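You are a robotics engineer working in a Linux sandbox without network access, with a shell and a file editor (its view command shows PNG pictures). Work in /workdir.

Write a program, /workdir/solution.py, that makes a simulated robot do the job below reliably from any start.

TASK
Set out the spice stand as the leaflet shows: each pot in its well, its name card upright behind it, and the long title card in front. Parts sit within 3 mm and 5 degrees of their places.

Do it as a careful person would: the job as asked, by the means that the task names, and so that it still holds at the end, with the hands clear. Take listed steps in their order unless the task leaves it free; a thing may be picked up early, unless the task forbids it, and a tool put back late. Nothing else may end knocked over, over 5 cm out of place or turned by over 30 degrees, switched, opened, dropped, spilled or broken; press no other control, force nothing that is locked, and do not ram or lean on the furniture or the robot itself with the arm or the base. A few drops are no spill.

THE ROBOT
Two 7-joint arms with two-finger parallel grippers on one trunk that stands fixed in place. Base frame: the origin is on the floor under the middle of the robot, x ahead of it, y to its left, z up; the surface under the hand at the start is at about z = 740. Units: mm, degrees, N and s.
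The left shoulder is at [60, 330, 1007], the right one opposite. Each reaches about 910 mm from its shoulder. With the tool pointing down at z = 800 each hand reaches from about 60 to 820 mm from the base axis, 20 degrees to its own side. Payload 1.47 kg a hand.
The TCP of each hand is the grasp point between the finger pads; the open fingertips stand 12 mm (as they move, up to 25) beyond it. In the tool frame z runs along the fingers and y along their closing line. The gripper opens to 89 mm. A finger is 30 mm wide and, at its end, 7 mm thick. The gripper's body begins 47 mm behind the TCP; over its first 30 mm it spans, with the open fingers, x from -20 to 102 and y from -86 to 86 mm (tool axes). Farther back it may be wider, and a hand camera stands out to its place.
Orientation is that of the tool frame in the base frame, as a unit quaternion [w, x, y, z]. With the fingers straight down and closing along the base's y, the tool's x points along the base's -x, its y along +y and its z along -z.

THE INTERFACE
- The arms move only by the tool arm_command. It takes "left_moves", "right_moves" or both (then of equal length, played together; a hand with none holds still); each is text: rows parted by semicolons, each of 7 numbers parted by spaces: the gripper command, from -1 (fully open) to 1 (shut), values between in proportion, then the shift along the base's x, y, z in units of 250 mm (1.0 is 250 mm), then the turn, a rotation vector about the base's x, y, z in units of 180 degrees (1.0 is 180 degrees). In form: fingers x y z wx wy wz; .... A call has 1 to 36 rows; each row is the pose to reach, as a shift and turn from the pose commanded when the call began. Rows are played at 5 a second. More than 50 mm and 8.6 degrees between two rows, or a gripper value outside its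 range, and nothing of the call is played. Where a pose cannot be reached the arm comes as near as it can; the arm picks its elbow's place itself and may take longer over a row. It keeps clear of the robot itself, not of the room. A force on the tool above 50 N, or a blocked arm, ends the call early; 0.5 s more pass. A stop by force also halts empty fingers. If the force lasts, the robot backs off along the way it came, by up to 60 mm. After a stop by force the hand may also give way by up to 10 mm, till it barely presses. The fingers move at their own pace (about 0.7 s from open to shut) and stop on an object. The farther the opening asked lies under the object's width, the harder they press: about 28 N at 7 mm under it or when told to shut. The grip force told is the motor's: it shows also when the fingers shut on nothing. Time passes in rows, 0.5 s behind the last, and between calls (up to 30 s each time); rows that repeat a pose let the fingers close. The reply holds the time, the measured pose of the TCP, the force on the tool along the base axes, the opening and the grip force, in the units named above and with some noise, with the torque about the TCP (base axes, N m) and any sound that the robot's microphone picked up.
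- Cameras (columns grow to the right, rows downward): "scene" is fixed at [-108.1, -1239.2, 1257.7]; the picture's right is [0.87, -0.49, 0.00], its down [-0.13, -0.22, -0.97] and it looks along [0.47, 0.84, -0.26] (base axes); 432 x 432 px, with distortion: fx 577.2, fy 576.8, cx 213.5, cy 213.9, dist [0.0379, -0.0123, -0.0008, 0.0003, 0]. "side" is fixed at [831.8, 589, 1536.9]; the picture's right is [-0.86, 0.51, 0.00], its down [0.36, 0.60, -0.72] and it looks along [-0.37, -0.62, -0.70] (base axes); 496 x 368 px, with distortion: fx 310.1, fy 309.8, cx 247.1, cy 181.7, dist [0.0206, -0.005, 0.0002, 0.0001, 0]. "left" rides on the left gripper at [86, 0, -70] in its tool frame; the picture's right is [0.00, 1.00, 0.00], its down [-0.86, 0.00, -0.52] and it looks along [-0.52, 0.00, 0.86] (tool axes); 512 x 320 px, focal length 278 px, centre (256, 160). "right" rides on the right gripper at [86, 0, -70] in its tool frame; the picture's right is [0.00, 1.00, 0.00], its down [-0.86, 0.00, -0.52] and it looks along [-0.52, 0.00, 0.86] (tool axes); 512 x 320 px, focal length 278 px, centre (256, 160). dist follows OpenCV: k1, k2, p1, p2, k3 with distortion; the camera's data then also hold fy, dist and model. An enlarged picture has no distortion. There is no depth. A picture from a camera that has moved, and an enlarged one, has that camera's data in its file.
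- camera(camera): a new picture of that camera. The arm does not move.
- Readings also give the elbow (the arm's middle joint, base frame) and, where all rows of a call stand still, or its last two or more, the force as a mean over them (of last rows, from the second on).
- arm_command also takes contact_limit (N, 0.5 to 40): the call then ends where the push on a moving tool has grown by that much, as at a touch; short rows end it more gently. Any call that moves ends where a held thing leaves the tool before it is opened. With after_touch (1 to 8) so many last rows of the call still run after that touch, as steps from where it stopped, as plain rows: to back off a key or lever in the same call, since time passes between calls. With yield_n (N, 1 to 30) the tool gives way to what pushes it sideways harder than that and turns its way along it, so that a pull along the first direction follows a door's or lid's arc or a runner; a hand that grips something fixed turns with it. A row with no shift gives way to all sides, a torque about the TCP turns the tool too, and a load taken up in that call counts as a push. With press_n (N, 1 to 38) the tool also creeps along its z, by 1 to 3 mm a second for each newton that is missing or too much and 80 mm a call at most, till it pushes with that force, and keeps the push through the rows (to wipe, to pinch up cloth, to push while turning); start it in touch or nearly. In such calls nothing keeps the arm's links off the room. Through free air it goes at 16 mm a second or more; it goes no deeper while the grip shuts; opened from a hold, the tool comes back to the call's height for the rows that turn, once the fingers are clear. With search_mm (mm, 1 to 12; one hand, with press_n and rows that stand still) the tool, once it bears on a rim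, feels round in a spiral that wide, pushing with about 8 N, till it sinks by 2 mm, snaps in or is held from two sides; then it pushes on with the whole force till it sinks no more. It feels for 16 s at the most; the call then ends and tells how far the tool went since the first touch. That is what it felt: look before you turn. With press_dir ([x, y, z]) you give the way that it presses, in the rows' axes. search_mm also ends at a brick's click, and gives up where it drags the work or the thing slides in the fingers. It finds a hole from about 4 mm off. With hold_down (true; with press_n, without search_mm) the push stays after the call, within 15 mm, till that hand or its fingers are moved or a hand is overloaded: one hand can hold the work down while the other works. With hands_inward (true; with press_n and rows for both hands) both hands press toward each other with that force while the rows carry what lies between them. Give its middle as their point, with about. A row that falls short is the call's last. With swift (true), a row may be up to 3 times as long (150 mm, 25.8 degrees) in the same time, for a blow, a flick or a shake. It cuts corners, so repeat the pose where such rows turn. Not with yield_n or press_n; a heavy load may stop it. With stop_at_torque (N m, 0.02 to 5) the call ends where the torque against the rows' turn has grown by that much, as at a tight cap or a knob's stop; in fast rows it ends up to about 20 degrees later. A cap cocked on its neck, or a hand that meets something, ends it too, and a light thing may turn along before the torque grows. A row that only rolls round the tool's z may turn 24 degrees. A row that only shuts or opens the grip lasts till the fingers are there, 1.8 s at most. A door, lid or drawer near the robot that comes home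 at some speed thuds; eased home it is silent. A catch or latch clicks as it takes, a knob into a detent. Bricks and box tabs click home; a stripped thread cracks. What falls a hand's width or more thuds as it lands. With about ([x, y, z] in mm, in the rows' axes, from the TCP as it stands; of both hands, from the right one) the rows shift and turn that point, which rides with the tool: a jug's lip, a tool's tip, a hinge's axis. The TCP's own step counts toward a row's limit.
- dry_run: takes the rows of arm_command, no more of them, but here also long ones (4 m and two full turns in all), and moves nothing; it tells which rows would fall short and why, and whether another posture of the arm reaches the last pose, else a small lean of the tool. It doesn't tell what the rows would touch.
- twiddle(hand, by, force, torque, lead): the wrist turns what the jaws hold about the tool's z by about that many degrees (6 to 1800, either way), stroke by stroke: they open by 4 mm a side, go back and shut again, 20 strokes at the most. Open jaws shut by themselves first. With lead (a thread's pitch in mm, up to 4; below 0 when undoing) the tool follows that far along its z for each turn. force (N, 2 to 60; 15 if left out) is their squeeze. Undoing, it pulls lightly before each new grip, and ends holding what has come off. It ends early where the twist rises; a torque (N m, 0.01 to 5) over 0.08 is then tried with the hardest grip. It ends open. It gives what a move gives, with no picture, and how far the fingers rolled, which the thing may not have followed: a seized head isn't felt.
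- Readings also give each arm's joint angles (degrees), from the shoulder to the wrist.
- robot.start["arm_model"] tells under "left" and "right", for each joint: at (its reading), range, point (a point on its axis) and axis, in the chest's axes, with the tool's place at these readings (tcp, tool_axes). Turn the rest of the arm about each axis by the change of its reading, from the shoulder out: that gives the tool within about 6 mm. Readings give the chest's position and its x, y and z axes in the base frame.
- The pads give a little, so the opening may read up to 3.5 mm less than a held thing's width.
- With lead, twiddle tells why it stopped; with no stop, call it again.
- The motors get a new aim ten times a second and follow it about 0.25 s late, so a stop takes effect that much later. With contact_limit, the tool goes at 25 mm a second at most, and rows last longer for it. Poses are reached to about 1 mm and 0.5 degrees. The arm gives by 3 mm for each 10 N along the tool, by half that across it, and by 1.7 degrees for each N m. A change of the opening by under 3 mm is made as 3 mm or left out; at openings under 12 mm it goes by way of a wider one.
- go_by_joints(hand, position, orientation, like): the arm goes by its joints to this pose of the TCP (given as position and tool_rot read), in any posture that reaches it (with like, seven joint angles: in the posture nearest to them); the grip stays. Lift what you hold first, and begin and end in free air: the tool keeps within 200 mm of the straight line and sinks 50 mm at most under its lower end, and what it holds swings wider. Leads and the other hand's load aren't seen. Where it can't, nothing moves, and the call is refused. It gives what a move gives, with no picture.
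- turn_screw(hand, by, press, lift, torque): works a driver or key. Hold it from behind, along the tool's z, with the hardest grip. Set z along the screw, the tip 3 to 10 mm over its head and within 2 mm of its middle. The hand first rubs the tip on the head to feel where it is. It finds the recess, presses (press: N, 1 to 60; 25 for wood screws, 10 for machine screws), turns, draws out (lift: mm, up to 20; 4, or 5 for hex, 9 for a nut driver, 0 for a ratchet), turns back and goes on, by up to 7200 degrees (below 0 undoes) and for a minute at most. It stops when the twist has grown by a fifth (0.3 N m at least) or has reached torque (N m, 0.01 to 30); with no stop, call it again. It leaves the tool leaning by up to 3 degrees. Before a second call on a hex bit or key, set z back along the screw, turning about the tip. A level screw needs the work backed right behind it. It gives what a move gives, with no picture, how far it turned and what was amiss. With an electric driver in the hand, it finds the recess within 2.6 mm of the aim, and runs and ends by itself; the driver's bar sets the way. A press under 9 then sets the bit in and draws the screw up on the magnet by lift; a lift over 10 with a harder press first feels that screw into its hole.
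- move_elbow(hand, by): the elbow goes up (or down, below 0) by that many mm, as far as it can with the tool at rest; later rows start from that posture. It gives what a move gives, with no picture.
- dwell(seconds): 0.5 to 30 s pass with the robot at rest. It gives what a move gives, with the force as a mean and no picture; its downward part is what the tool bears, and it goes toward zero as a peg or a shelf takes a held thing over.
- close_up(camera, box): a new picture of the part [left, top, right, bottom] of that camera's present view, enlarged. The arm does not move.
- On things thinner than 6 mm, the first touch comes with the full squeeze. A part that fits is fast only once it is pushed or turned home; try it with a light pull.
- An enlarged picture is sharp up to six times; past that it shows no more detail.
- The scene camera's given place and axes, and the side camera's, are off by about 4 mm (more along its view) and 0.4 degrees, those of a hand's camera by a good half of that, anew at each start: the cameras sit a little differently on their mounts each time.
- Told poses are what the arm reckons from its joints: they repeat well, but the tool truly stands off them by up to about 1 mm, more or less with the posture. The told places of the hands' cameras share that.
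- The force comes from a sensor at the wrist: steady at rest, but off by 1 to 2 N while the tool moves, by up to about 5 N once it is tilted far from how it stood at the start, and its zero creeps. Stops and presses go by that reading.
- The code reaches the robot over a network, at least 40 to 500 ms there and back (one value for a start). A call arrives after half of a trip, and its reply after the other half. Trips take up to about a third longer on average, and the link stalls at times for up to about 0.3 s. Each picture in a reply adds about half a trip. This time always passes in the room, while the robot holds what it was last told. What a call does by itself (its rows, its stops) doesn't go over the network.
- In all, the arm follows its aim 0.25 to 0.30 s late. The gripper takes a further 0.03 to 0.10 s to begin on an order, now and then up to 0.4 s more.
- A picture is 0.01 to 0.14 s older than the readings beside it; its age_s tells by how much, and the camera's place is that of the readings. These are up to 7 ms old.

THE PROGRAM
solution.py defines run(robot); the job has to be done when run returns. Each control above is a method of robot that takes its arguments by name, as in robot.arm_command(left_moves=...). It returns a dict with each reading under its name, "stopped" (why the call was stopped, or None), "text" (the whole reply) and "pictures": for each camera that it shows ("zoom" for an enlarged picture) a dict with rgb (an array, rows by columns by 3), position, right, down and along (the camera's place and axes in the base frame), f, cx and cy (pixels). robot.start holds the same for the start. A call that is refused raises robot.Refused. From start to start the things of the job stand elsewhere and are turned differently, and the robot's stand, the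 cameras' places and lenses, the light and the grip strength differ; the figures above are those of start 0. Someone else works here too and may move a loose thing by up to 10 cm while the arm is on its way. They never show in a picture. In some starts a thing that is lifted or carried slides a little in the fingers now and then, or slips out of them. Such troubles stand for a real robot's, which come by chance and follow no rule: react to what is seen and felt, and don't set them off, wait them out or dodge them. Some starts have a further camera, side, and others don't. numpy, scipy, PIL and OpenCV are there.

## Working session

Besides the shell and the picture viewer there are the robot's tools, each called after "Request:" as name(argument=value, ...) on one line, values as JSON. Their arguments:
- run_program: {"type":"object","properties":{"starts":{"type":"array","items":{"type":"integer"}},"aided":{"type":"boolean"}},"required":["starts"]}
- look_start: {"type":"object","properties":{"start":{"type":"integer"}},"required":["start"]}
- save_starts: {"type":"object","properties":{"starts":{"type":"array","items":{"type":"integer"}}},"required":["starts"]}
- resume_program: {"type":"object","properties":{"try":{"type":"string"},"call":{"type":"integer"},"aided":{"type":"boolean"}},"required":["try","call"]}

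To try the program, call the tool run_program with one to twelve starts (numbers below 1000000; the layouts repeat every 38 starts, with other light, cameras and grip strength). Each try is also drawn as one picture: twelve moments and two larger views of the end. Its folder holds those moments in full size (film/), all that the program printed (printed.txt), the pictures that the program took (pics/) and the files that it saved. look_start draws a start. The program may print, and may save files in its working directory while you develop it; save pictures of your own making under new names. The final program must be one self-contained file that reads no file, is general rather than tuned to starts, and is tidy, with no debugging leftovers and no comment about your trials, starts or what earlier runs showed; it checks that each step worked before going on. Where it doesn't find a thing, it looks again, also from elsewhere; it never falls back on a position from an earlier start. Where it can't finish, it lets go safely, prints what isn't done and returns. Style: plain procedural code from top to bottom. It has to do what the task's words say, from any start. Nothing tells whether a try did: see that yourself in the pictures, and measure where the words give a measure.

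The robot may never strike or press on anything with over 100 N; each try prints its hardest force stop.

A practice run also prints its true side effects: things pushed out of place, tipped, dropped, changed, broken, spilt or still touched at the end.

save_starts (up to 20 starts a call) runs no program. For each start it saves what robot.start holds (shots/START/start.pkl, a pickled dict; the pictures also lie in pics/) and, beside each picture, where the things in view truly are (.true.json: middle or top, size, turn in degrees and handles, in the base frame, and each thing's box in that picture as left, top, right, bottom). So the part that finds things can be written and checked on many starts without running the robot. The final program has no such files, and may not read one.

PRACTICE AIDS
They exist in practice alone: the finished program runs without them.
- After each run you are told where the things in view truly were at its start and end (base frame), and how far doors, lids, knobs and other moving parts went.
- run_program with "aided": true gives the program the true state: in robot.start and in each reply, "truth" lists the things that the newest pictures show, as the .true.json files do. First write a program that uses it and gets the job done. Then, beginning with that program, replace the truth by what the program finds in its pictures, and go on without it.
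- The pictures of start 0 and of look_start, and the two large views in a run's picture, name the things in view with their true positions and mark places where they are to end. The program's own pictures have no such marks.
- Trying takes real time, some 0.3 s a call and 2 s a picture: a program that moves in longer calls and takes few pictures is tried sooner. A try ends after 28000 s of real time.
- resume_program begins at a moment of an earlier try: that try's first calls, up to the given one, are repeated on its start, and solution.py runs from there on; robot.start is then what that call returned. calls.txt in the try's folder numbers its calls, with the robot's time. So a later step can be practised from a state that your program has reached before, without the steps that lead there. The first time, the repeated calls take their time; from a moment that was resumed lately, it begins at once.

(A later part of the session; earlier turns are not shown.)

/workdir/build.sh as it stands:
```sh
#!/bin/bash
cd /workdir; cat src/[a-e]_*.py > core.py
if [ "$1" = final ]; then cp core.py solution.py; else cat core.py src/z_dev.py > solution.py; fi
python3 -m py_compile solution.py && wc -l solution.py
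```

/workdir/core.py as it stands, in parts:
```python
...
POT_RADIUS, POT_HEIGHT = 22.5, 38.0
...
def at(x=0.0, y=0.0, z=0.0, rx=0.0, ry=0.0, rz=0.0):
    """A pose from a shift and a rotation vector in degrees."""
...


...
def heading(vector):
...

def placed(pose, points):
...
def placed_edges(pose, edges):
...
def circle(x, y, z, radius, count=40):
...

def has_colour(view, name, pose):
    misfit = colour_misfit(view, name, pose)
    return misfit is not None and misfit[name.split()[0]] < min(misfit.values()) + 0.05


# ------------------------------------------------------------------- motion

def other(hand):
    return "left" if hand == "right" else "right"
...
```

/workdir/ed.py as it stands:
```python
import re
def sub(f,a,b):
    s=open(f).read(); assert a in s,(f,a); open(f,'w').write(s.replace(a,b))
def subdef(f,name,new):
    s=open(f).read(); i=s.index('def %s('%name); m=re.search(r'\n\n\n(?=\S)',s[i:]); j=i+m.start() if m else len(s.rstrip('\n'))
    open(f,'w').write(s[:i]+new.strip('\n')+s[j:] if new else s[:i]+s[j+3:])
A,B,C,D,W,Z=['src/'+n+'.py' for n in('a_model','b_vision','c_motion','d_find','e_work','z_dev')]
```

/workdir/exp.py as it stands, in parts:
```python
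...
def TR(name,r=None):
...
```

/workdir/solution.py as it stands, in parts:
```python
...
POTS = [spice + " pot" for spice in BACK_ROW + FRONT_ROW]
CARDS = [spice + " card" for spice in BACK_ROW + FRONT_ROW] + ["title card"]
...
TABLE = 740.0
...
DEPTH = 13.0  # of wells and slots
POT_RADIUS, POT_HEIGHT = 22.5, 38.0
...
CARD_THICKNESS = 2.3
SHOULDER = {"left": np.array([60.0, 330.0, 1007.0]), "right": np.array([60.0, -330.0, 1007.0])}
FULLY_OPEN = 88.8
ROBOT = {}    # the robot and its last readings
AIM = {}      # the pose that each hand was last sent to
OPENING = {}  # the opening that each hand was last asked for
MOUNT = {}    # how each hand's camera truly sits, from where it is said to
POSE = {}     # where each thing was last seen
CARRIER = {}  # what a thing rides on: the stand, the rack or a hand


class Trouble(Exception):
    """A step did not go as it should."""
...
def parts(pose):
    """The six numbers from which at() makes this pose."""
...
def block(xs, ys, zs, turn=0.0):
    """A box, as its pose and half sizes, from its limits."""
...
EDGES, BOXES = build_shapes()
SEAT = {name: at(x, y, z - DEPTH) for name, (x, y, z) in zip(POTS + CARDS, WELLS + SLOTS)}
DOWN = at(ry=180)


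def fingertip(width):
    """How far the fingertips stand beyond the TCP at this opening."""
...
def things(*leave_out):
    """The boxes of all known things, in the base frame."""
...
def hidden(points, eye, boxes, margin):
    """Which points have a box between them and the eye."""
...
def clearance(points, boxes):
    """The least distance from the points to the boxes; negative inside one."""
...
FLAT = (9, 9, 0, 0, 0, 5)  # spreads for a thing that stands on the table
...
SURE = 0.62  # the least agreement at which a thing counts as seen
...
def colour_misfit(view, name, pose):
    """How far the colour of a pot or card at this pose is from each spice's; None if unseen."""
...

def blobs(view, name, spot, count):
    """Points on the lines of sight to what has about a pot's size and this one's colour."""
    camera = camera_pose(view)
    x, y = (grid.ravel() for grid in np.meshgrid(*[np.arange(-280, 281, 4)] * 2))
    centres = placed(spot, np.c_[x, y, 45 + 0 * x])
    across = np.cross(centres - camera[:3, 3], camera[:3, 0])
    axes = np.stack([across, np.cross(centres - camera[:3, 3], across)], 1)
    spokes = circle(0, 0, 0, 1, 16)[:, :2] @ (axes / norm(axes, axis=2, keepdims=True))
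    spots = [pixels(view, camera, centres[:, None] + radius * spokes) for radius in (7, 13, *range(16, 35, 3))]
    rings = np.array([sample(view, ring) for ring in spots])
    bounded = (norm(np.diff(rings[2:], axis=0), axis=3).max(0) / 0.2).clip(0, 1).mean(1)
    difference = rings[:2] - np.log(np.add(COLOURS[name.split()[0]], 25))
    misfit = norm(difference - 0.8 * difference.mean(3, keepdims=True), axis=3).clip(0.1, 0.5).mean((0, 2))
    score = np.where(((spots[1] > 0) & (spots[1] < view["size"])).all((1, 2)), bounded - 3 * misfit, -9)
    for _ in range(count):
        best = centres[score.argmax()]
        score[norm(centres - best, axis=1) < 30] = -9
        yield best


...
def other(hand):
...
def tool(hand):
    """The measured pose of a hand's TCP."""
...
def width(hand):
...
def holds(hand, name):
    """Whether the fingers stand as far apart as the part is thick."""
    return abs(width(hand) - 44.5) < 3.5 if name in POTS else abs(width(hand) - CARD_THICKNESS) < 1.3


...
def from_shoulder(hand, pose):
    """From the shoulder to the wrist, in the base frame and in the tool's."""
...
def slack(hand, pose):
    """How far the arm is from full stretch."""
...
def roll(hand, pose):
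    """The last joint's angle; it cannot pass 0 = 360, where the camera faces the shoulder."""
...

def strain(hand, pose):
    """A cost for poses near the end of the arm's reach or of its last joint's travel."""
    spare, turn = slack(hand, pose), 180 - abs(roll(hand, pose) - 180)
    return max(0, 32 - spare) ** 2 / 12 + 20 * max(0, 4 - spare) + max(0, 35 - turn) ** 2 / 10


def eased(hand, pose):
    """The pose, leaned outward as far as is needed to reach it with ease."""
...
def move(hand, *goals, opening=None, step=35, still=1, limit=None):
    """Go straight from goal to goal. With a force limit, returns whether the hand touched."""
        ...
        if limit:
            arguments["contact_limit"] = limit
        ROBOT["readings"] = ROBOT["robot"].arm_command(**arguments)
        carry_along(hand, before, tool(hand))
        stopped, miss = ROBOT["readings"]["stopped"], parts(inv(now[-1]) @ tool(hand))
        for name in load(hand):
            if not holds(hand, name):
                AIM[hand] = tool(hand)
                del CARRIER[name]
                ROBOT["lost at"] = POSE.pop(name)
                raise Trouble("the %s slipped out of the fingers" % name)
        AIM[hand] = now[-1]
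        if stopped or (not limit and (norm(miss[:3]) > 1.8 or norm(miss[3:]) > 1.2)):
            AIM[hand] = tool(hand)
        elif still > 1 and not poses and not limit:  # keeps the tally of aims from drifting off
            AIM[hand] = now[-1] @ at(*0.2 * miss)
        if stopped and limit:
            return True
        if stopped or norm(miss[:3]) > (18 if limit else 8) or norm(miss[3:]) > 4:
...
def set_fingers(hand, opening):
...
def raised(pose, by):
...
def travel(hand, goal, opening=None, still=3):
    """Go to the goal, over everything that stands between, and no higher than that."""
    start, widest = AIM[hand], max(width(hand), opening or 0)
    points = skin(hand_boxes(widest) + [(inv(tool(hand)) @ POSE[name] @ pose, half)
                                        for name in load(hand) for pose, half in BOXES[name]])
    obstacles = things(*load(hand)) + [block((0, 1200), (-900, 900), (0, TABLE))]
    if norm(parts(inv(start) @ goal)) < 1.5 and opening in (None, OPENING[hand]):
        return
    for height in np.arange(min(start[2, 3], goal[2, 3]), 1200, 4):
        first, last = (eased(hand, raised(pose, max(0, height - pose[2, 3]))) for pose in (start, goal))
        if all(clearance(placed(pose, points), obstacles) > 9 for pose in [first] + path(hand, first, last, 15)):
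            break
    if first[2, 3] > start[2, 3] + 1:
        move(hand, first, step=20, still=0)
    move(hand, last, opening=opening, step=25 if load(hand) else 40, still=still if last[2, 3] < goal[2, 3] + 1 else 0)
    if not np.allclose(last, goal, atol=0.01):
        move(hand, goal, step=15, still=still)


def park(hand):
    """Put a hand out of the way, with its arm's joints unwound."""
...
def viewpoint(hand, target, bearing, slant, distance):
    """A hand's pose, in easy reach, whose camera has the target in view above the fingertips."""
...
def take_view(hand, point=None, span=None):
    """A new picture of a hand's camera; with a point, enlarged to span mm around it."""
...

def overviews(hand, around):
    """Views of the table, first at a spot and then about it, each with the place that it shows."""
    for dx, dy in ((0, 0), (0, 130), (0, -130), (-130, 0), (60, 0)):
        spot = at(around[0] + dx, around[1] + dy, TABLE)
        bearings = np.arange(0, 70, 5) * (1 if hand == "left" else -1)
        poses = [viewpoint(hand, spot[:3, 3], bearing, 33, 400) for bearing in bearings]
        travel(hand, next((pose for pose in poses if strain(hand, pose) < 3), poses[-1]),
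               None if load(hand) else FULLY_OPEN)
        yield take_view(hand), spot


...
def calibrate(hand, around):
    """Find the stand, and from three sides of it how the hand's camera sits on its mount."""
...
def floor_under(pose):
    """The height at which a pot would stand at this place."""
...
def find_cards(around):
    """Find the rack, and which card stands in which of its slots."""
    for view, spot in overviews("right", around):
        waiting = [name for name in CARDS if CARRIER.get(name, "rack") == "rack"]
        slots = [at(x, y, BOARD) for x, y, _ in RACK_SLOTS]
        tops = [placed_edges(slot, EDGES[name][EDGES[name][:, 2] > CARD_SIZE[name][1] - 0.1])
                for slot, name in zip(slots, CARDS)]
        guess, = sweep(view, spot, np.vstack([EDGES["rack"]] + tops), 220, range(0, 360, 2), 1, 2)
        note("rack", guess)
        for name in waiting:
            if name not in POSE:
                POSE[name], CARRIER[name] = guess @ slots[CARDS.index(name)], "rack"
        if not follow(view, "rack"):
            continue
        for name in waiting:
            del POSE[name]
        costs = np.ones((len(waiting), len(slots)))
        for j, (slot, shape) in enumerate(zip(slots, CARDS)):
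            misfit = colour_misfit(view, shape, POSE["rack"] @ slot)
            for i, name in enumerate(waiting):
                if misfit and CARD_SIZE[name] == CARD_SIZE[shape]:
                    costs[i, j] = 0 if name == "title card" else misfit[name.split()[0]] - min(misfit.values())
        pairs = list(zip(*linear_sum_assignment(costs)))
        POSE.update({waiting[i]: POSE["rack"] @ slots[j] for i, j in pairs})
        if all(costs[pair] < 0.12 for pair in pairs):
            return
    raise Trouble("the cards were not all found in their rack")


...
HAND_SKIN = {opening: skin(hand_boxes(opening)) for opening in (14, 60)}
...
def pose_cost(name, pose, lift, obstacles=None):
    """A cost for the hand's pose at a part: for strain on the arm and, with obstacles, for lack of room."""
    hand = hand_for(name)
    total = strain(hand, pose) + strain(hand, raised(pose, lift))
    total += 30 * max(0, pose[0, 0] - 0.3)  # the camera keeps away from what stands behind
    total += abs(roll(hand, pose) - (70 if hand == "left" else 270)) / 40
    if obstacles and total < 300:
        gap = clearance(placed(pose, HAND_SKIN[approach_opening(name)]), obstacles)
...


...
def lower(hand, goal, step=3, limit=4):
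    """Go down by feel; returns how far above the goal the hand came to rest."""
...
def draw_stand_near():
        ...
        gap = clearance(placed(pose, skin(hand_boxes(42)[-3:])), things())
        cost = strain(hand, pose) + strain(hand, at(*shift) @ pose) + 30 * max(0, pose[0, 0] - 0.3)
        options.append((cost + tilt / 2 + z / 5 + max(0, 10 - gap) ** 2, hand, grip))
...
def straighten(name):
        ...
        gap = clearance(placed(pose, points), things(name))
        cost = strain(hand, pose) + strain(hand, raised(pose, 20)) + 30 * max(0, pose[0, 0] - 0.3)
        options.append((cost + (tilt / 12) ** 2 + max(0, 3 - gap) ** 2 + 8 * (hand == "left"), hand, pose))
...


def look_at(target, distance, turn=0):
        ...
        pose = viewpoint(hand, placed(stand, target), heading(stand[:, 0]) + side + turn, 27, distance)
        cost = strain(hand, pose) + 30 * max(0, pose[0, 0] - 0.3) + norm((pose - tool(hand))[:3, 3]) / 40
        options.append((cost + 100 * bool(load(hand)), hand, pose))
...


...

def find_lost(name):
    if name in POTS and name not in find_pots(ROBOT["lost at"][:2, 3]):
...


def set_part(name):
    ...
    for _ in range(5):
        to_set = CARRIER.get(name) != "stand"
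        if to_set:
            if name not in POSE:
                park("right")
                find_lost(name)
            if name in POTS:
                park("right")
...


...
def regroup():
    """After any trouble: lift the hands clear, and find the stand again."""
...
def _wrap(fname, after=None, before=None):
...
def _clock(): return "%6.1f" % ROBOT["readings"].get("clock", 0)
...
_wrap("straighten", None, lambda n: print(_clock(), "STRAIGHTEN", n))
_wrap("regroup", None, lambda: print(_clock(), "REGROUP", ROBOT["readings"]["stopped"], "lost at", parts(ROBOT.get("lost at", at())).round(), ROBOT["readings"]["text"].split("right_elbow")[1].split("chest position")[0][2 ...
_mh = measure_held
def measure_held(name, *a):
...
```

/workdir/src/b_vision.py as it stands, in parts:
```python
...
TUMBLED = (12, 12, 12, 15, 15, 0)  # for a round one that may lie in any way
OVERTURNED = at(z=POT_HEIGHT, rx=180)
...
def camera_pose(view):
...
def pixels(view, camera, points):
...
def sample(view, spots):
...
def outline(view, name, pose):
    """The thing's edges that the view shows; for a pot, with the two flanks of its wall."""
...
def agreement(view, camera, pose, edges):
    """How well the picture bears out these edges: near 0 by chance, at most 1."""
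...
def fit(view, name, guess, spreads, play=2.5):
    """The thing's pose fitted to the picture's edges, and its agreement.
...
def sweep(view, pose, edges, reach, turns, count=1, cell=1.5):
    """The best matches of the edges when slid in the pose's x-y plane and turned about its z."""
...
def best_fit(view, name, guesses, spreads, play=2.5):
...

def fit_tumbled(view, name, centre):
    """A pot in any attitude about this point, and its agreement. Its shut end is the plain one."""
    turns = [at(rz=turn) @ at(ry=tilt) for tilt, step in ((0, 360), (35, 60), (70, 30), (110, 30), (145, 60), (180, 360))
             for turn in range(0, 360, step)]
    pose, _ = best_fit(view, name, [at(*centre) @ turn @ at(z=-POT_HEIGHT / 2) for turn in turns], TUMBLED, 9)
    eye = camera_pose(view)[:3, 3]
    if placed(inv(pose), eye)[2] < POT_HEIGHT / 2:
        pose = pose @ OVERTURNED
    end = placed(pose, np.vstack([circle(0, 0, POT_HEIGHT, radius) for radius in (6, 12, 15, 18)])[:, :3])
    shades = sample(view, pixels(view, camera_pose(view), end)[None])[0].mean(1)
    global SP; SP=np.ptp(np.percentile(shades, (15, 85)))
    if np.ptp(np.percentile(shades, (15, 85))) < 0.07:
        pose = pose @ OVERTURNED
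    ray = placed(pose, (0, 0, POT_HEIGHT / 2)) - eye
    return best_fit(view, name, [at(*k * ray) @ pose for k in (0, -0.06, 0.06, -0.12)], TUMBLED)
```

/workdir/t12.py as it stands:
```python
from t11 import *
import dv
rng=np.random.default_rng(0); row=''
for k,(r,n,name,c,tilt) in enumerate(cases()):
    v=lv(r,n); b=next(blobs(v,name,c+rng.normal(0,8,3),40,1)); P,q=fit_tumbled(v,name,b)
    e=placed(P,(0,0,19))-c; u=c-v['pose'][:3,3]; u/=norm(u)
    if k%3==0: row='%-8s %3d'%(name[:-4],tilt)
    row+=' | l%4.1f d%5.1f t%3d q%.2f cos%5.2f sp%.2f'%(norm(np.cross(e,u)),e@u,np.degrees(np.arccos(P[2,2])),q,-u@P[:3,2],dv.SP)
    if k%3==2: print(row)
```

```bash
cd /workdir && cat > e11.py <<'E'
from ed import *
subdef(B,"fit_tumbled",'''
def fit_tumbled(view, name, centre):
    """A pot in any attitude about this point, and its agreement. Its shut end is the plain one."""
    eye, guesses = camera_pose(view)[:3, 3], []
    x, y, z = eye - centre
    facing = at(*eye, rz=heading((x, y))) @ at(ry=heading((z, np.hypot(x, y))))
    for distance, tilt in itertools.product(norm(eye - centre) + np.array([-24, 0, 24]), range(6, 180, 12)):
        plane, attitude = facing @ at(z=-distance), at(ry=tilt) @ at(z=-POT_HEIGHT / 2)
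        edges = placed_edges(attitude, outline(view, name, plane @ attitude))
        edges[:, :2] *= distance / (distance - edges[:, 2:3])
        edges[:, 2::3] = 0
        guesses += [pose @ attitude for pose in sweep(view, plane, edges, 18, range(0, 360, 10), 1, 2)] if len(edges) else []
    pose, _ = best_fit(view, name, guesses or [at(*centre)], TUMBLED)
    if placed(inv(pose), eye)[2] < POT_HEIGHT / 2:
        pose = pose @ OVERTURNED
    end = placed(pose, np.vstack([circle(0, 0, POT_HEIGHT, radius) for radius in (6, 12, 15, 18)])[:, :3])
    shades = sample(view, pixels(view, camera_pose(view), end)[None])[0].mean(1)
    global SP; SP=np.ptp(np.percentile(shades, (15, 85)))
    return fit(view, name, pose @ OVERTURNED if np.ptp(np.percentile(shades, (15, 85))) < 0.1 else pose, TUMBLED)
''')
E
python3 e11.py; time python3 t12.py
```

```text
salt      90 | l 2.2 d -3.5 t 88 q0.79 cos 0.56 sp0.30 | l 2.7 d-15.0 t 88 q0.62 cos 0.07 sp0.20 | l 4.1 d -5.3 t 88 q0.76 cos 0.59 sp0.11
pepper    20 | l 2.5 d -0.1 t 19 q0.71 cos 0.59 sp0.83 | l 3.5 d  0.8 t 19 q0.89 cos 0.77 sp0.71 | l 9.9 d  8.9 t 41 q0.59 cos 0.99 sp0.55
sumac     90 | l 4.3 d  5.3 t 82 q0.76 cos-0.48 sp0.06 | l13.0 d 20.6 t 32 q0.49 cos 0.39 sp0.25 | l 4.1 d -2.6 t 89 q0.92 cos 0.46 sp0.45
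paprika   38 | l30.0 d 11.8 t 31 q0.38 cos 0.41 sp0.13 | l 3.1 d  0.4 t 38 q0.89 cos 0.66 sp0.47 | l 4.1 d -0.2 t 37 q0.94 cos 0.99 sp0.47
turmeric   0 | l 2.1 d -0.6 t  0 q0.95 cos 0.82 sp0.50 | l 3.3 d  0.2 t  0 q0.96 cos 0.82 sp0.44 | l 4.2 d -0.6 t  0 q0.95 cos 0.82 sp0.54
oregano   89 | l 2.8 d -1.2 t 89 q0.85 cos 0.58 sp0.34 | l 4.1 d 25.0 t149 q0.58 cos-0.43 sp0.04 | l 4.1 d  1.3 t 88 q0.88 cos-0.50 sp0.06
salt      90 | l 2.4 d -1.2 t 88 q0.80 cos 0.52 sp0.31 | l 2.5 d -1.8 t 88 q0.64 cos 0.15 sp0.26 | l 3.1 d -3.9 t 88 q0.67 cos 0.60 sp0.18
pepper    27 | l 2.1 d  0.6 t 27 q0.79 cos 0.47 sp0.79 | l 2.8 d  0.2 t 26 q0.86 cos 0.71 sp0.71 | l 2.9 d  4.7 t 32 q0.87 cos 1.00 sp0.56
sumac      0 | l 2.4 d  0.8 t  0 q0.86 cos 0.82 sp0.39 | l 4.0 d -0.5 t  0 q0.83 cos 0.81 sp0.38 | l 3.5 d -0.7 t  0 q0.88 cos 0.82 sp0.55
paprika  180 | l 2.8 d  1.7 t  0 q0.59 cos 0.83 sp0.11 | l 3.5 d -0.5 t179 q0.92 cos-0.82 sp0.06 | l 3.8 d  7.5 t 40 q0.41 cos 0.99 sp0.66
turmeric  64 | l16.5 d -8.9 t  8 q0.37 cos 0.89 sp0.87 | l 6.9 d  0.1 t 36 q0.40 cos 0.99 sp0.39 | l 4.1 d -6.0 t 67 q0.65 cos 0.75 sp0.35
oregano    0 | l 3.0 d  0.9 t  0 q0.92 cos 0.82 sp0.55 | l 3.9 d -0.3 t  0 q0.90 cos 0.82 sp0.52 | l 3.2 d -0.8 t  0 q0.91 cos 0.81 sp0.71
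salt      31 | l 2.9 d 36.4 t 29 q0.75 cos 0.99 sp0.42 | l 3.4 d  3.1 t 31 q0.97 cos 0.84 sp0.43 | l 5.1 d  1.9 t 29 q0.90 cos 0.51 sp0.49
pepper     0 | l 1.3 d  2.4 t  0 q0.87 cos 0.82 sp0.83 | l 3.9 d  3.7 t  0 q0.88 cos 0.82 sp0.72 | l 5.5 d  5.2 t  0 q0.87 cos 0.83 sp0.81
sumac      0 | l 0.9 d  2.0 t  0 q0.88 cos 0.82 sp0.46 | l10.7 d 14.7 t 45 q0.52 cos 0.98 sp0.49 | l 5.6 d  5.5 t  0 q0.78 cos 0.82 sp0.49
paprika    0 | l 1.2 d  2.5 t  0 q0.93 cos 0.82 sp0.64 | l 3.9 d  4.3 t  0 q0.89 cos 0.82 sp0.47 | l 5.3 d  4.6 t  0 q0.82 cos 0.82 sp0.69
turmeric   0 | l 2.0 d  2.5 t  0 q0.95 cos 0.82 sp0.52 | l 3.5 d  3.5 t  0 q0.96 cos 0.82 sp0.40 | l 4.4 d  4.2 t  0 q0.94 cos 0.82 sp0.58
oregano  180 | l 1.1 d  2.1 t179 q0.80 cos-0.82 sp0.05 | l 3.2 d  2.4 t179 q0.84 cos-0.82 sp0.04 | l 5.0 d  3.6 t179 q0.85 cos-0.83 sp0.06
real	0m25.861s
user	0m25.970s
sys	0m0.052s
```

```bash
cd /workdir && cat > e12.py <<'E'
from ed import *
sub(B,'''    end = placed(pose, np.vstack([circle(0, 0, POT_HEIGHT, radius) for radius in (6, 12, 15, 18)])[:, :3])
    shades = sample(view, pixels(view, camera_pose(view), end)[None])[0].mean(1)
    global SP; SP=np.ptp(np.percentile(shades, (15, 85)))
    return fit(view, name, pose @ OVERTURNED if np.ptp(np.percentile(shades, (15, 85))) < 0.1 else pose, TUMBLED)
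''','''    end = np.vstack([circle(0, 0, POT_HEIGHT, radius) for radius in (4, 10, 14, 17)])[:, :3]
    shades = sample(view, pixels(view, camera_pose(view), placed(pose, end))[None])[0].mean(1)
    mottle = np.median(np.abs(shades - end @ np.linalg.lstsq(end, shades, rcond=None)[0]))
    global SP; SP=mottle*10
    return fit(view, name, pose @ OVERTURNED if mottle < 0.03 else pose, TUMBLED)
''')
sub(B,"sweep(view, plane, edges, 18,","sweep(view, plane, edges, 26,")
E
python3 e12.py; sed -i 's/b=next(blobs(v,name,c+rng.normal(0,8,3),40,1))/b=c+rng.normal(0,8,3)/' t12.py; time python3 t12.py
```

```text
salt      90 | l 1.7 d -3.0 t 90 q0.60 cos 0.52 sp1.26 | l 2.7 d-15.0 t 89 q0.61 cos 0.07 sp0.62 | l 4.2 d -1.6 t 90 q0.89 cos-0.57 sp0.12
pepper    20 | l 2.5 d -0.2 t 19 q0.71 cos 0.59 sp2.01 | l 3.5 d  0.8 t 19 q0.88 cos 0.77 sp2.07 | l 9.0 d  9.2 t 39 q0.71 cos 0.99 sp1.86
sumac     90 | l 3.1 d -1.3 t 90 q0.81 cos-0.59 sp0.11 | l13.9 d 20.8 t 34 q0.49 cos 0.35 sp0.66 | l 4.1 d -3.5 t 89 q0.89 cos 0.47 sp0.67
paprika   38 | l 1.9 d  0.7 t 37 q0.89 cos 0.31 sp1.23 | l 7.3 d 32.2 t 36 q0.52 cos 0.68 sp1.13 | l 4.9 d  1.2 t 35 q0.92 cos 1.00 sp1.69
turmeric   0 | l 2.1 d -0.6 t  0 q0.95 cos 0.82 sp1.63 | l 3.3 d  0.2 t  0 q0.96 cos 0.82 sp1.63 | l 4.2 d -0.6 t  0 q0.95 cos 0.82 sp1.68
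oregano   89 | l 2.8 d -1.1 t 89 q0.85 cos 0.58 sp1.08 | l 4.3 d 23.0 t 92 q0.38 cos 0.53 sp0.43 | l 4.1 d  1.4 t 88 q0.87 cos-0.49 sp0.09
salt      90 | l 2.4 d -1.3 t 88 q0.80 cos 0.52 sp1.08 | l 2.3 d -3.2 t 88 q0.63 cos 0.15 sp0.48 | l 3.1 d -0.3 t 90 q0.84 cos-0.58 sp0.18
pepper    27 | l 2.1 d  0.7 t 27 q0.79 cos 0.47 sp2.70 | l 2.7 d  0.1 t 26 q0.87 cos 0.70 sp2.11 | l 2.4 d -0.3 t 26 q0.87 cos 0.97 sp2.11
sumac      0 | l 2.4 d  0.9 t  0 q0.88 cos 0.82 sp1.37 | l 4.0 d -0.4 t  0 q0.83 cos 0.82 sp1.24 | l 3.5 d -0.8 t  0 q0.89 cos 0.82 sp1.70
paprika  180 | l 2.7 d  0.8 t179 q0.84 cos-0.83 sp0.14 | l 3.2 d  0.3 t174 q0.78 cos-0.77 sp0.08 | l 1.5 d  0.7 t  6 q0.40 cos 0.87 sp0.35
turmeric  64 | l23.7 d -0.1 t 10 q0.30 cos 0.77 sp1.76 | l 3.8 d -0.8 t 64 q0.78 cos 0.22 sp0.43 | l 4.1 d -5.3 t 68 q0.63 cos 0.75 sp0.93
oregano    0 | l 3.1 d  0.9 t  0 q0.93 cos 0.82 sp1.70 | l 3.9 d -0.4 t  0 q0.92 cos 0.82 sp1.69 | l 3.2 d -0.9 t  0 q0.91 cos 0.81 sp1.95
salt      31 | l 3.7 d  1.4 t 40 q0.91 cos 0.99 sp2.27 | l 3.4 d  3.0 t 31 q0.97 cos 0.84 sp1.56 | l 5.1 d  2.0 t 29 q0.90 cos 0.51 sp1.74
pepper     0 | l 1.3 d  2.4 t  0 q0.86 cos 0.82 sp2.45 | l 4.0 d  3.8 t  0 q0.89 cos 0.82 sp2.36 | l 5.4 d  5.0 t  0 q0.80 cos 0.83 sp2.55
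sumac      0 | l 0.9 d  2.0 t  0 q0.85 cos 0.82 sp1.38 | l34.6 d-19.2 t145 q0.77 cos-1.00 sp0.08 | l 5.6 d  5.4 t  0 q0.81 cos 0.82 sp1.60
paprika    0 | l 1.2 d  2.4 t  0 q0.92 cos 0.82 sp2.15 | l 3.9 d  4.2 t  0 q0.89 cos 0.82 sp1.71 | l15.1 d 30.0 t 41 q0.54 cos 0.98 sp1.72
turmeric   0 | l 2.0 d  2.5 t  0 q0.95 cos 0.82 sp1.67 | l 3.5 d  3.4 t  0 q0.96 cos 0.82 sp1.49 | l 4.4 d  4.2 t  0 q0.94 cos 0.82 sp1.80
oregano  180 | l 1.1 d  2.1 t179 q0.80 cos-0.82 sp0.06 | l 3.2 d  2.3 t179 q0.84 cos-0.83 sp0.07 | l 5.0 d  3.6 t179 q0.83 cos-0.83 sp0.08
real	0m27.267s
user	0m27.366s
sys	0m0.036s
```

```bash
cd /workdir && cat > e13.py <<'E'
from ed import *
sub(B,"    global SP; SP=mottle*10\n","")
sub(B,'''

def blobs(''','''

def has_colour(view, name, pose):
    misfit = colour_misfit(view, name, pose)
    return misfit is not None and misfit[name.split()[0]] < min(misfit.values()) + 0.12


def blobs(''')
sub(A,'''CARRIER = {}  # what a thing rides on: the stand, the rack or a hand
''','''CARRIER = {}  # what a thing rides on: the stand, the rack or a hand
LOST = {}     # where a part was last before it went missing
''')
sub(A,'''DOWN = at(ry=180)
''','''DOWN = at(ry=180)
MIDDLE = at(z=POT_HEIGHT / 2)  # of a pot
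TABLE_TOP = block((0, 1200), (-900, 900), (0, TABLE))
''')
sub(B,"at(ry=tilt) @ at(z=-POT_HEIGHT / 2)","at(ry=tilt) @ inv(MIDDLE)")
sub(C,'''return abs(width(hand) - 44.5) < 3.5 if name in POTS else abs(width(hand) - CARD_THICKNESS) < 1.3
''','''return 35 < width(hand) < 48 if name in POTS else abs(width(hand) - CARD_THICKNESS) < 1.3


def lose(name):
    CARRIER.pop(name, None)
    LOST[name] = POSE.pop(name)
''')
sub(C,'''                del CARRIER[name]
                ROBOT["lost at"] = POSE.pop(name)
''','''                lose(name)
''')
sub(C,"[block((0, 1200), (-900, 900), (0, TABLE))]","[TABLE_TOP]")
subdef(C,"strain",'''def strain(hand, pose):
    """A cost for poses that are hard on the arm, or that bring its camera near what stands behind the work."""
    spare, turn = slack(hand, pose), 180 - abs(roll(hand, pose) - 180)
    x, y, z = from_shoulder(hand, pose)[1]
    return (max(0, 32 - spare) ** 2 / 12 + 20 * max(0, 4 - spare) + max(0, 35 - turn) ** 2 / 10
            + max(0, 40 - heading((z, np.hypot(x, y)))) + 30 * max(0, pose[0, 0] - 0.3) * (pose[0, 3] > 520))
''')
sub(W,"    total += 30 * max(0, pose[0, 0] - 0.3)  # the camera keeps away from what stands behind\n","")
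sub(W,"strain(hand, at(*shift) @ pose) + 30 * max(0, pose[0, 0] - 0.3)","strain(hand, at(*shift) @ pose)")
sub(W,"strain(hand, raised(pose, 20)) + 30 * max(0, pose[0, 0] - 0.3)","strain(hand, raised(pose, 20))")
sub(W,"strain(hand, pose) + 30 * max(0, pose[0, 0] - 0.3) + norm","strain(hand, pose) + norm")
sub(W,'''        ROBOT["lost at"] = POSE.pop(name)
        raise Trouble("the %s was not found" % name)''','''        lose(name)
        raise Trouble("the %s was not found" % name)''')
sub(W,'''        del CARRIER[name]
        ROBOT["lost at"] = POSE.pop(name)
''','''        lose(name)
''')
sub(D,'''def overviews(hand, around):
    """Views of the table, first at a spot and then about it, each with the place that it shows."""
    for dx, dy in ((0, 0), (0, 130), (0, -130), (-130, 0), (60, 0)):
''','''def overviews(hand, around, shifts=((0, 0), (0, 130), (0, -130), (-130, 0), (60, 0))):
    """Views of the table, first at a spot and then about it, each with the place that it shows."""
    for dx, dy in shifts:
''')
open(D,'a').write('''

def examine(name, pose):
    """Look closely at what may be a fallen pot, till two views agree; returns its pose, or None."""
    rays, seen = [], []
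    for _ in range(5):
        centre, options = (pose @ MIDDLE)[:3, 3], []
        for hand, bearing, slant in itertools.product(SHOULDER, range(-150, 151, 15), (20, 38)):
            goal = viewpoint(hand, centre, bearing, slant, 240)
            eye = placed(goal, (86, 0, -70))
            ray = (eye - centre) / norm(eye - centre)
            cost = strain(hand, goal) + 40 * abs(abs(ray @ pose[:3, 2]) - 0.7) + 20 * sum(ray @ r > 0.95 for r in rays)
            cost += 40 * hidden(centre + 25 * ray, eye, things(), 12)[0] + norm((goal - AIM[hand])[:3, 3]) / 40
            options.append((cost, hand, goal, ray))
        _, hand, goal, ray = min(options, key=lambda option: option[0])
        park(other(hand))
        travel(hand, goal, FULLY_OPEN)
        rays.append(ray)
        view = take_view(hand, centre, 190)
        fitted, quality = fit_tumbled(view, name, next(blobs(view, name, centre, 36, 1)))
        if quality > SURE and has_colour(view, name, fitted):
            pose = fitted
            if any(norm((pose - last)[:3, 3]) < 7 and pose[:3, 2] @ last[:3, 2] > 0.97 for last in seen):
                return pose
            seen.append(pose)
        elif len(rays) >= 3 and not seen:
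            break
    return None


def find_fallen(name):
    """Find a pot wherever it has come to rest, and in whatever attitude."""
    x, y = LOST[name][:2, 3]
    shifts = [(0, 0), (0, 120), (0, -120)] + [(near - x, side) for near in (420, 700) for side in (0, 260, -260)]
    for view, spot in overviews("left", (x, y), shifts):
        found = [fit_tumbled(view, name, centre) for centre in blobs(view, name, placed(spot, (0, 0, 40)), 300, 3)]
        for pose, quality in found:
            centre = (pose @ MIDDLE)[:3, 3]
            if quality > 0.45 and -10 < centre[2] - TABLE < 130 and has_colour(view, name, pose):
                pose = examine(name, pose)
                if pose is not None:
                    return pose
    raise Trouble("the %s was not found" % name)
''')
subdef(W,"find_lost",'''def plan_righting(name):
    """How to take a fallen pot and put it down on the free table, as near upright as can be.

    Returns the hand, and its poses for taking the pot and for putting it down.
    """
    obstacles, options = things(name) + [TABLE_TOP], []
    spots = [at(x, y, TABLE) for x in (420, 480) for y in range(50, 401, 50)]
    spot = max(spots, key=lambda spot: min(120, clearance(spot[:3, 3], things(name))) - norm((spot - POSE[name])[:2, 3]) / 20)
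    by_wall = [at(ry=angle) @ DOWN @ at(z=-15) for angle in range(0, 360, 15)]
    by_ends = [at(ry=90) @ DOWN @ at(z=-15, rz=flip) for flip in (90, -90)]

    def cheapest(hand, choices):
        costs = [price + strain(hand, pose) + strain(hand, raised(pose, 40)) + 20 * (1 + pose[2, 2]) for price, pose in choices]
        for k, (_, pose) in enumerate(choices):
            gap = -9 if pose[2, 2] > -0.49 or costs[k] > 200 else clearance(placed(pose, HAND_SKIN[60]), obstacles)
            costs[k] += max(0, 5 - gap) ** 2 + 40 * max(0, 1 - gap)
        return min(costs), choices[np.argmin(costs)][1]

    for hand, grip in itertools.product(SHOULDER, by_wall + by_ends):
        cost, taking = cheapest(hand, [(0, POSE[name] @ MIDDLE @ at(rz=spin) @ grip) for spin in range(0, 360, 15)])
        if cost < 400:
            leans = [(at(z=np.abs(at(ry=lean)[2, :3]) @ (POT_RADIUS, 0, POT_HEIGHT / 2), ry=lean), price)
                     for angle, price in ((0, 0), (15, 4), (30, 10), (90, 70), (120, 85)) for lean in {angle, -angle}]
            extra, putting = cheapest(hand, [(price, spot @ at(rz=turn) @ lean @ grip)
                                             for lean, price in leans for turn in range(0, 360, 30)])
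            options.append((cost + extra, hand, taking, putting))
    if not options:
        raise Trouble("the %s lies out of reach" % name)
    return min(options, key=lambda option: option[0])[1:]


def right_pot(name):
    """Pick a fallen pot up and put it down on the table, upright or nearer to it."""
    hand, taking, putting = plan_righting(name)
    park(other(hand))
    travel(hand, eased(hand, taking @ at(z=-50)), 60)
    move(hand, taking @ at(z=-35), step=10, still=0)
    if lower(hand, taking, 4, 6) < 5:
        set_fingers(hand, 30)
        if holds(hand, name):
            CARRIER[name], ROBOT["taken at"] = hand, tool(hand)
            move(hand, raised(AIM[hand], DEPTH + 2), step=6)
            travel(hand, raised(putting, 15))
            lower(hand, raised(putting, -6))
        set_fingers_free(hand, name)
    else:
        lose(name)
    move(hand, eased(hand, AIM[hand] @ at(z=-45)), step=10, still=0)


def set_fingers_free(hand, name):
    lose(name)
    set_fingers(hand, 62)


def recover(name):
    """Find a part that has gone missing, and bring it to where it can be taken again."""
    if name in CARDS:
        raise Trouble("the %s has fallen" % name)
    for _ in range(6):
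        pose = POSE[name] = find_fallen(name)
        upright = pose[2, 2] > 0.99
        if upright and norm((pose - POSE["stand"] @ SEAT[name])[:3, 3]) < 5:
            CARRIER[name] = "stand"
            return
        if upright and abs(pose[2, 3] - floor_under(pose)) < 5:
            POSE[name] = at(*pose[:2, 3], floor_under(pose))
            return
        right_pot(name)
    raise Trouble("the %s could not be stood up" % name)
''')
sub(W,'''        to_set = CARRIER.get(name) != "stand"
        if to_set:
            if name not in POSE:
                park("right")
                find_lost(name)
''','''        if name not in POSE:
            park("right")
            recover(name)
        to_set = CARRIER.get(name) != "stand"
        if to_set:
''')
sub(Z,'''"lost at", parts(ROBOT.get("lost at", at())).round(),''','''"lost", {k: v[:3, 3].round() for k, v in LOST.items()},''')
sub(Z,'''_mh = measure_held''','''def _tt(name):
    t = ROBOT["readings"].get("truth", []); t = t["things"] if isinstance(t, dict) else t
    return next(("TRUE %s %s" % (x["centre"], x["tilt"]) for x in t if x["name"] == name), "")
def _pt(P): return "%s tilt %d" % ((P @ MIDDLE)[:3, 3].round(), np.degrees(np.arccos(P[2, 2].clip(-1, 1))))
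_wrap("fit_tumbled", lambda r, v, n, c: print(_clock(), "TUMBLED v%d" % v["n"], n, _pt(r[0]), "q %.2f" % r[1], has_colour(v, n, r[0]), _tt(n)))
_wrap("plan_righting", lambda r, n: print(_clock(), "RIGHTING", r[0], "take", r[1][:3, 3].round(), r[1][:3, 2], "put", r[2][:3, 3].round(), r[2][:3, 2]))
_mh = measure_held''')
E
python3 e13.py && ./build.sh && cat > x6.py <<'E'

def run(robot):
    ROBOT.update(robot=robot, readings=robot.start)
    for hand in SHOULDER:
        AIM[hand], OPENING[hand], MOUNT[hand] = tool(hand), FULLY_OPEN, at()
    calibrate("left",(650,20)); park("left"); calibrate("right",(650,20)); x,y=POSE["stand"][:2,3]; find_cards((x,y-270)); park("right")
    r=[robot.camera(camera=c) for c in ("left","scene")]
    view,spot=next(overviews("left",(x,y+240)))
    guesses = sweep(view, spot, EDGES["pot board"], 110, np.arange(0, 180, 1.5), 3, 2)
    POSE["pot board"],q=best_fit(view,"pot board",guesses,FLAT)
    T={n:TR(n) or TR(n,r[1]) for n in POTS}
    for n in POTS:
        if T[n]: POSE[n]=at(*T[n]["centre"])@inv(MIDDLE)
    for n in sorted(POTS,key=lambda n:-T[n]["centre"][2] if T[n] else 0):
        if not T[n]: POSE[n]=at(640,100,800)
        lose(n)
        try:
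            recover(n); print("DONE",n,POSE[n][:3,3].round(),_tt(n))
        except (Trouble,robot.Refused) as t:
            print("FAIL",n,t); regroup()
E
python3 exp.py 024_start1 1 x6.py dev; sed -i 's/^    POSE.update({k:np.array.*$//; s/^    MOUNT.update({k:np.array.*$//' solution.py
```

```text
1409 solution.py
```

Request:
resume_program(try="025_start1", call=77, aided=true)

```text
start 1: the program ran to its end; ended at 284 s after 44 calls; force stops 0; side effects: none; picture: runs/029_start1/film.png
truly, at the start (base frame, mm): spice stand middle [682.0, 75.0, 768.0], turned -91.0 degrees; paprika pot middle [698.0, 262.0, 771.0], turned -89.0 degrees; paprika name card middle [770.0, -283.0, 785.0], turned -86.0 degrees; turmeric pot middle [616.0, 342.0, 771.0], turned -89.0 degrees; turmeric name card middle [761.0, -140.0, 785.0], turned -86.0 degrees; oregano pot middle [781.0, 257.0, 771.0], turned -99.0 degrees; oregano name card middle [681.0, -145.0, 785.0], turned -86.0 degrees; salt pot middle [696.0, 344.0, 771.0], turned -89.0 degrees; salt name card middle [690.0, -289.0, 785.0], turned -86.0 degrees; pepper pot middle [618.0, 261.0, 771.0], turned -89.0 degrees; pepper name card middle [766.0, -212.0, 785.0], turned -86.0 degrees; sumac pot middle [776.0, 345.0, 771.0], turned -89.0 degrees; sumac name card middle [686.0, -217.0, 785.0], turned -86.0 degrees; long title card middle [606.0, -222.0, 771.0], turned -86.0 degrees; blue lead middle [606.0, -610.0, 743.0]; red lead middle [606.0, -460.0, 743.0]
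truly, at the end (base frame, mm): spice stand middle [682.0, 75.0, 768.0], turned -91.0 degrees; paprika pot middle [640.0, 152.0, 785.0], turned -21.0 degrees; paprika name card middle [770.0, -283.0, 785.0], turned -86.0 degrees; turmeric pot middle [623.0, 289.0, 771.0], turned -90.0 degrees; turmeric name card middle [761.0, -140.0, 785.0], turned -86.0 degrees; oregano pot middle [732.0, 232.0, 774.0], turned -166.0 degrees; oregano name card middle [681.0, -145.0, 785.0], turned -86.0 degrees; salt pot middle [738.0, 311.0, 774.0], turned -5.0 degrees; salt name card middle [690.0, -289.0, 785.0], turned -86.0 degrees; pepper pot middle [642.0, 210.0, 770.0], turned -101.0 degrees; pepper name card middle [766.0, -212.0, 785.0], turned -86.0 degrees; sumac pot middle [418.0, 54.0, 759.0], turned -104.0 degrees; sumac name card middle [686.0, -217.0, 785.0], turned -86.0 degrees; long title card middle [606.0, -222.0, 771.0], turned -86.0 degrees; grey pot board middle [697.0, 303.0, 746.0], turned -89.0 degrees
FAIL sumac pot the left arm was stopped: it fell short
["robot"].go_by_joints(hand=hand, position=goal[:3, 3].tolist(),
                        ~~~~~~~~~~~~~~~~~~~~~~~~~~~^^^^^^^^^^^^^^^^^^^^^^^^^^^^^^^^^^^^^^^^^^
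                                                    orientation=[w, x, y, z], like=natural.tolist())
                                                    ^^^^^^^^^^^^^^^^^^^^^^^^^^^^^^^^^^^^^^^^^^^^^^^^
           ~~~~~~~~~~~~^^
Refused: it found no way there; nothing moved
```

```bash
cd /workdir && sed -n '/TUMBLED/,$p' runs/029_start1/log.txt | cut -c1-190 | head -50
```

```text
 227.1 TUMBLED v9 sumac pot [775.  40. 786.] tilt 135 q 0.69 False TRUE [734.0, 37.0, 818.0] 90
 227.1   fit v9 sumac pot [767.8  42.  763.6   3.4  47.    3.1] q 0.76
 227.1 TUMBLED v9 sumac pot [783.  41. 777.] tilt 135 q 0.72 False TRUE [734.0, 37.0, 818.0] 90
 227.1   fit v9 sumac pot [ 680.9 -213.6  797.1  -19.2   52.9  -31.8] q 0.70
 227.1 TUMBLED v9 sumac pot [ 705. -224.  800.] tilt 124 q 0.55 False TRUE [734.0, 37.0, 818.0] 90
 231.0   mv l [ 617.  136. 1025.] e [-0.3 -0.1 -0.3] 0.3 sl 117 roll 29 w 88.3 F [ 0. -0. -0.] j [-1 15 26]  
 231.0   fit v10 sumac pot [746.8  24.  787.1  -5.6  44.9 -13.8] q 0.64
 231.0 TUMBLED v10 sumac pot [763.  23. 798.] tilt 133 q 0.67 True TRUE [734.0, 37.0, 818.0] 90
 231.0   fit v10 sumac pot [750.7  22.7 782.9  -6.1  45.  -15.2] q 0.73
 231.0 TUMBLED v10 sumac pot [765.  22. 796.] tilt 133 q 0.71 True TRUE [734.0, 37.0, 818.0] 90
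 231.0   fit v10 sumac pot [934.5 -32.5 764.6  81.5  94.1  20.8] q 0.51
 231.0 TUMBLED v10 sumac pot [954. -41. 752.] tilt 56 q 0.30 False TRUE [734.0, 37.0, 818.0] 90
 231.0   park right [ 560. -480. 1020.] [ -18.    9.    2.   98.   -0.   74. -121.] 
 237.0   mv l [728.  40. 947.] e [0.1 0.2 0.4] 0.4 sl 33 roll 127 w 88.3 F [-0. -0. -0.] j [17 45 12]  
 237.0   fit v11 sumac pot [734.1  55.5 817.9  68.8  68.  -65.1] q 0.86
 237.0 TUMBLED v11 sumac pot [735.  37. 818.] tilt 89 q 0.86 True TRUE [734.0, 37.0, 818.0] 90
 237.0   park right [ 560. -480. 1020.] [ -18.    9.    2.   98.   -0.   74. -121.] 
 243.8   mv l [720.  88. 963.] e [ 0.4 -0.4 -0.4] 0.3 sl 40 roll 286 w 88.3 F [ 0. -0. -0.] j [20 41 -8]  
 243.8   fit v12 sumac pot [734.2  55.  816.8  64.   65.4 -69.5] q 0.78
 243.8 TUMBLED v12 sumac pot [735.  37. 819.] tilt 84 q 0.78 True TRUE [734.0, 37.0, 818.0] 90
 243.8 RIGHTING right take [731.  34. 834.] [ 0.26  0.18 -0.95] put [414.  61. 772.] [ 0.43 -0.75 -0.5 ]
 252.1   park left [ 560.  480. 1020.] [ -20.    9.    4.   98.   -1.   74. -121.] 
 258.9   mv r [718.  25. 881.] e [-0.   0.1  0.4] 0.2 sl 45 roll 67 w 60.0 F [ 0.  1. -0.] j [33 49 -8]  
 260.0   mv r [722.  27. 867.] e [ 0.4 -0.4  0. ] 0.2 sl 42 roll 67 w 60.0 F [ 0.  0. -0.] j [32 51 -8]  
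 262.9   mv r [731.  34. 834.] e [ 0.3  0.3 -0.4] 0.2 sl 35 roll 67 w 60.0 F [ 0.  1. -0.] j [32 56 -7]  
 262.9   lower short 0.2
 264.7   mv r [731.  34. 834.] e [0. 0. 0.] 0.0 sl 35 roll 67 w 44.9 F [ 0.  1. -0.] j [32 56 -7]  
 266.2   mv r [731.  34. 849.] e [ 0.2 -0.4 -0.6] 0.2 sl 33 roll 67 w 44.9 F [ 0.  1. -1.] j [32 55 -8]  
 269.9   mv r [413.  62. 827.] e [ 0.2 -0.  -0.7] 0.3 sl 84 roll 65 w 44.9 F [ 0.  0. -1.] j [ 86  53 -28]  
 271.8   mv r [413.  61. 787.] e [-0.   0.1 -0.3] 0.3 sl 81 roll 61 w 44.9 F [ 0.  0. -1.] j [ 86  57 -27]  
 274.1   mv r [413.  62. 772.] e [ 5.6 -0.2 -3.8] 0.3 sl 78 roll 60 w 44.4 F [0. 0. 0.] j [ 85  59 -26] stopped in row 8 (right hand): the force on the tool changed by as much as was asked; 
 274.1   lower short 6.7
 275.6   mv r [413.  62. 772.] e [0. 0. 0.] 0.0 sl 78 roll 60 w 62.4 F [ 0.  0. -0.] j [ 85  59 -26]  
 277.3   mv r [393.  95. 794.] e [-0.5  0.9  0.4] 0.1 sl 56 roll 60 w 62.4 F [ 0.  0. -0.] j [ 86  61 -26]  
FAIL sumac pot the left arm was stopped: it fell short
 280.5 REGROUP None lost {'sumac pot': array([418.,  55., 746.])} left joints allow a turn about the tool's z of: [10.0, -10.0] 
 283.6   mv r [394.  94. 951.] e [-2.6  0.9  3.5] 2.3 sl 51 roll 73 w 62.4 F [  1.   1. -16.] j [103  60 -58]  
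["robot"].go_by_joints(hand=hand, position=goal[:3, 3].tolist(),
                        ~~~~~~~~~~~~~~~~~~~~~~~~~~~^^^^^^^^^^^^^^^^^^^^^^^^^^^^^^^^^^^^^^^^^^
                                                    orientation=[w, x, y, z], like=natural.tolist())
                                                    ^^^^^^^^^^^^^^^^^^^^^^^^^^^^^^^^^^^^^^^^^^^^^^^^
           ~~~~~~~~~~~~^^
Refused: it found no way there; nothing moved
```

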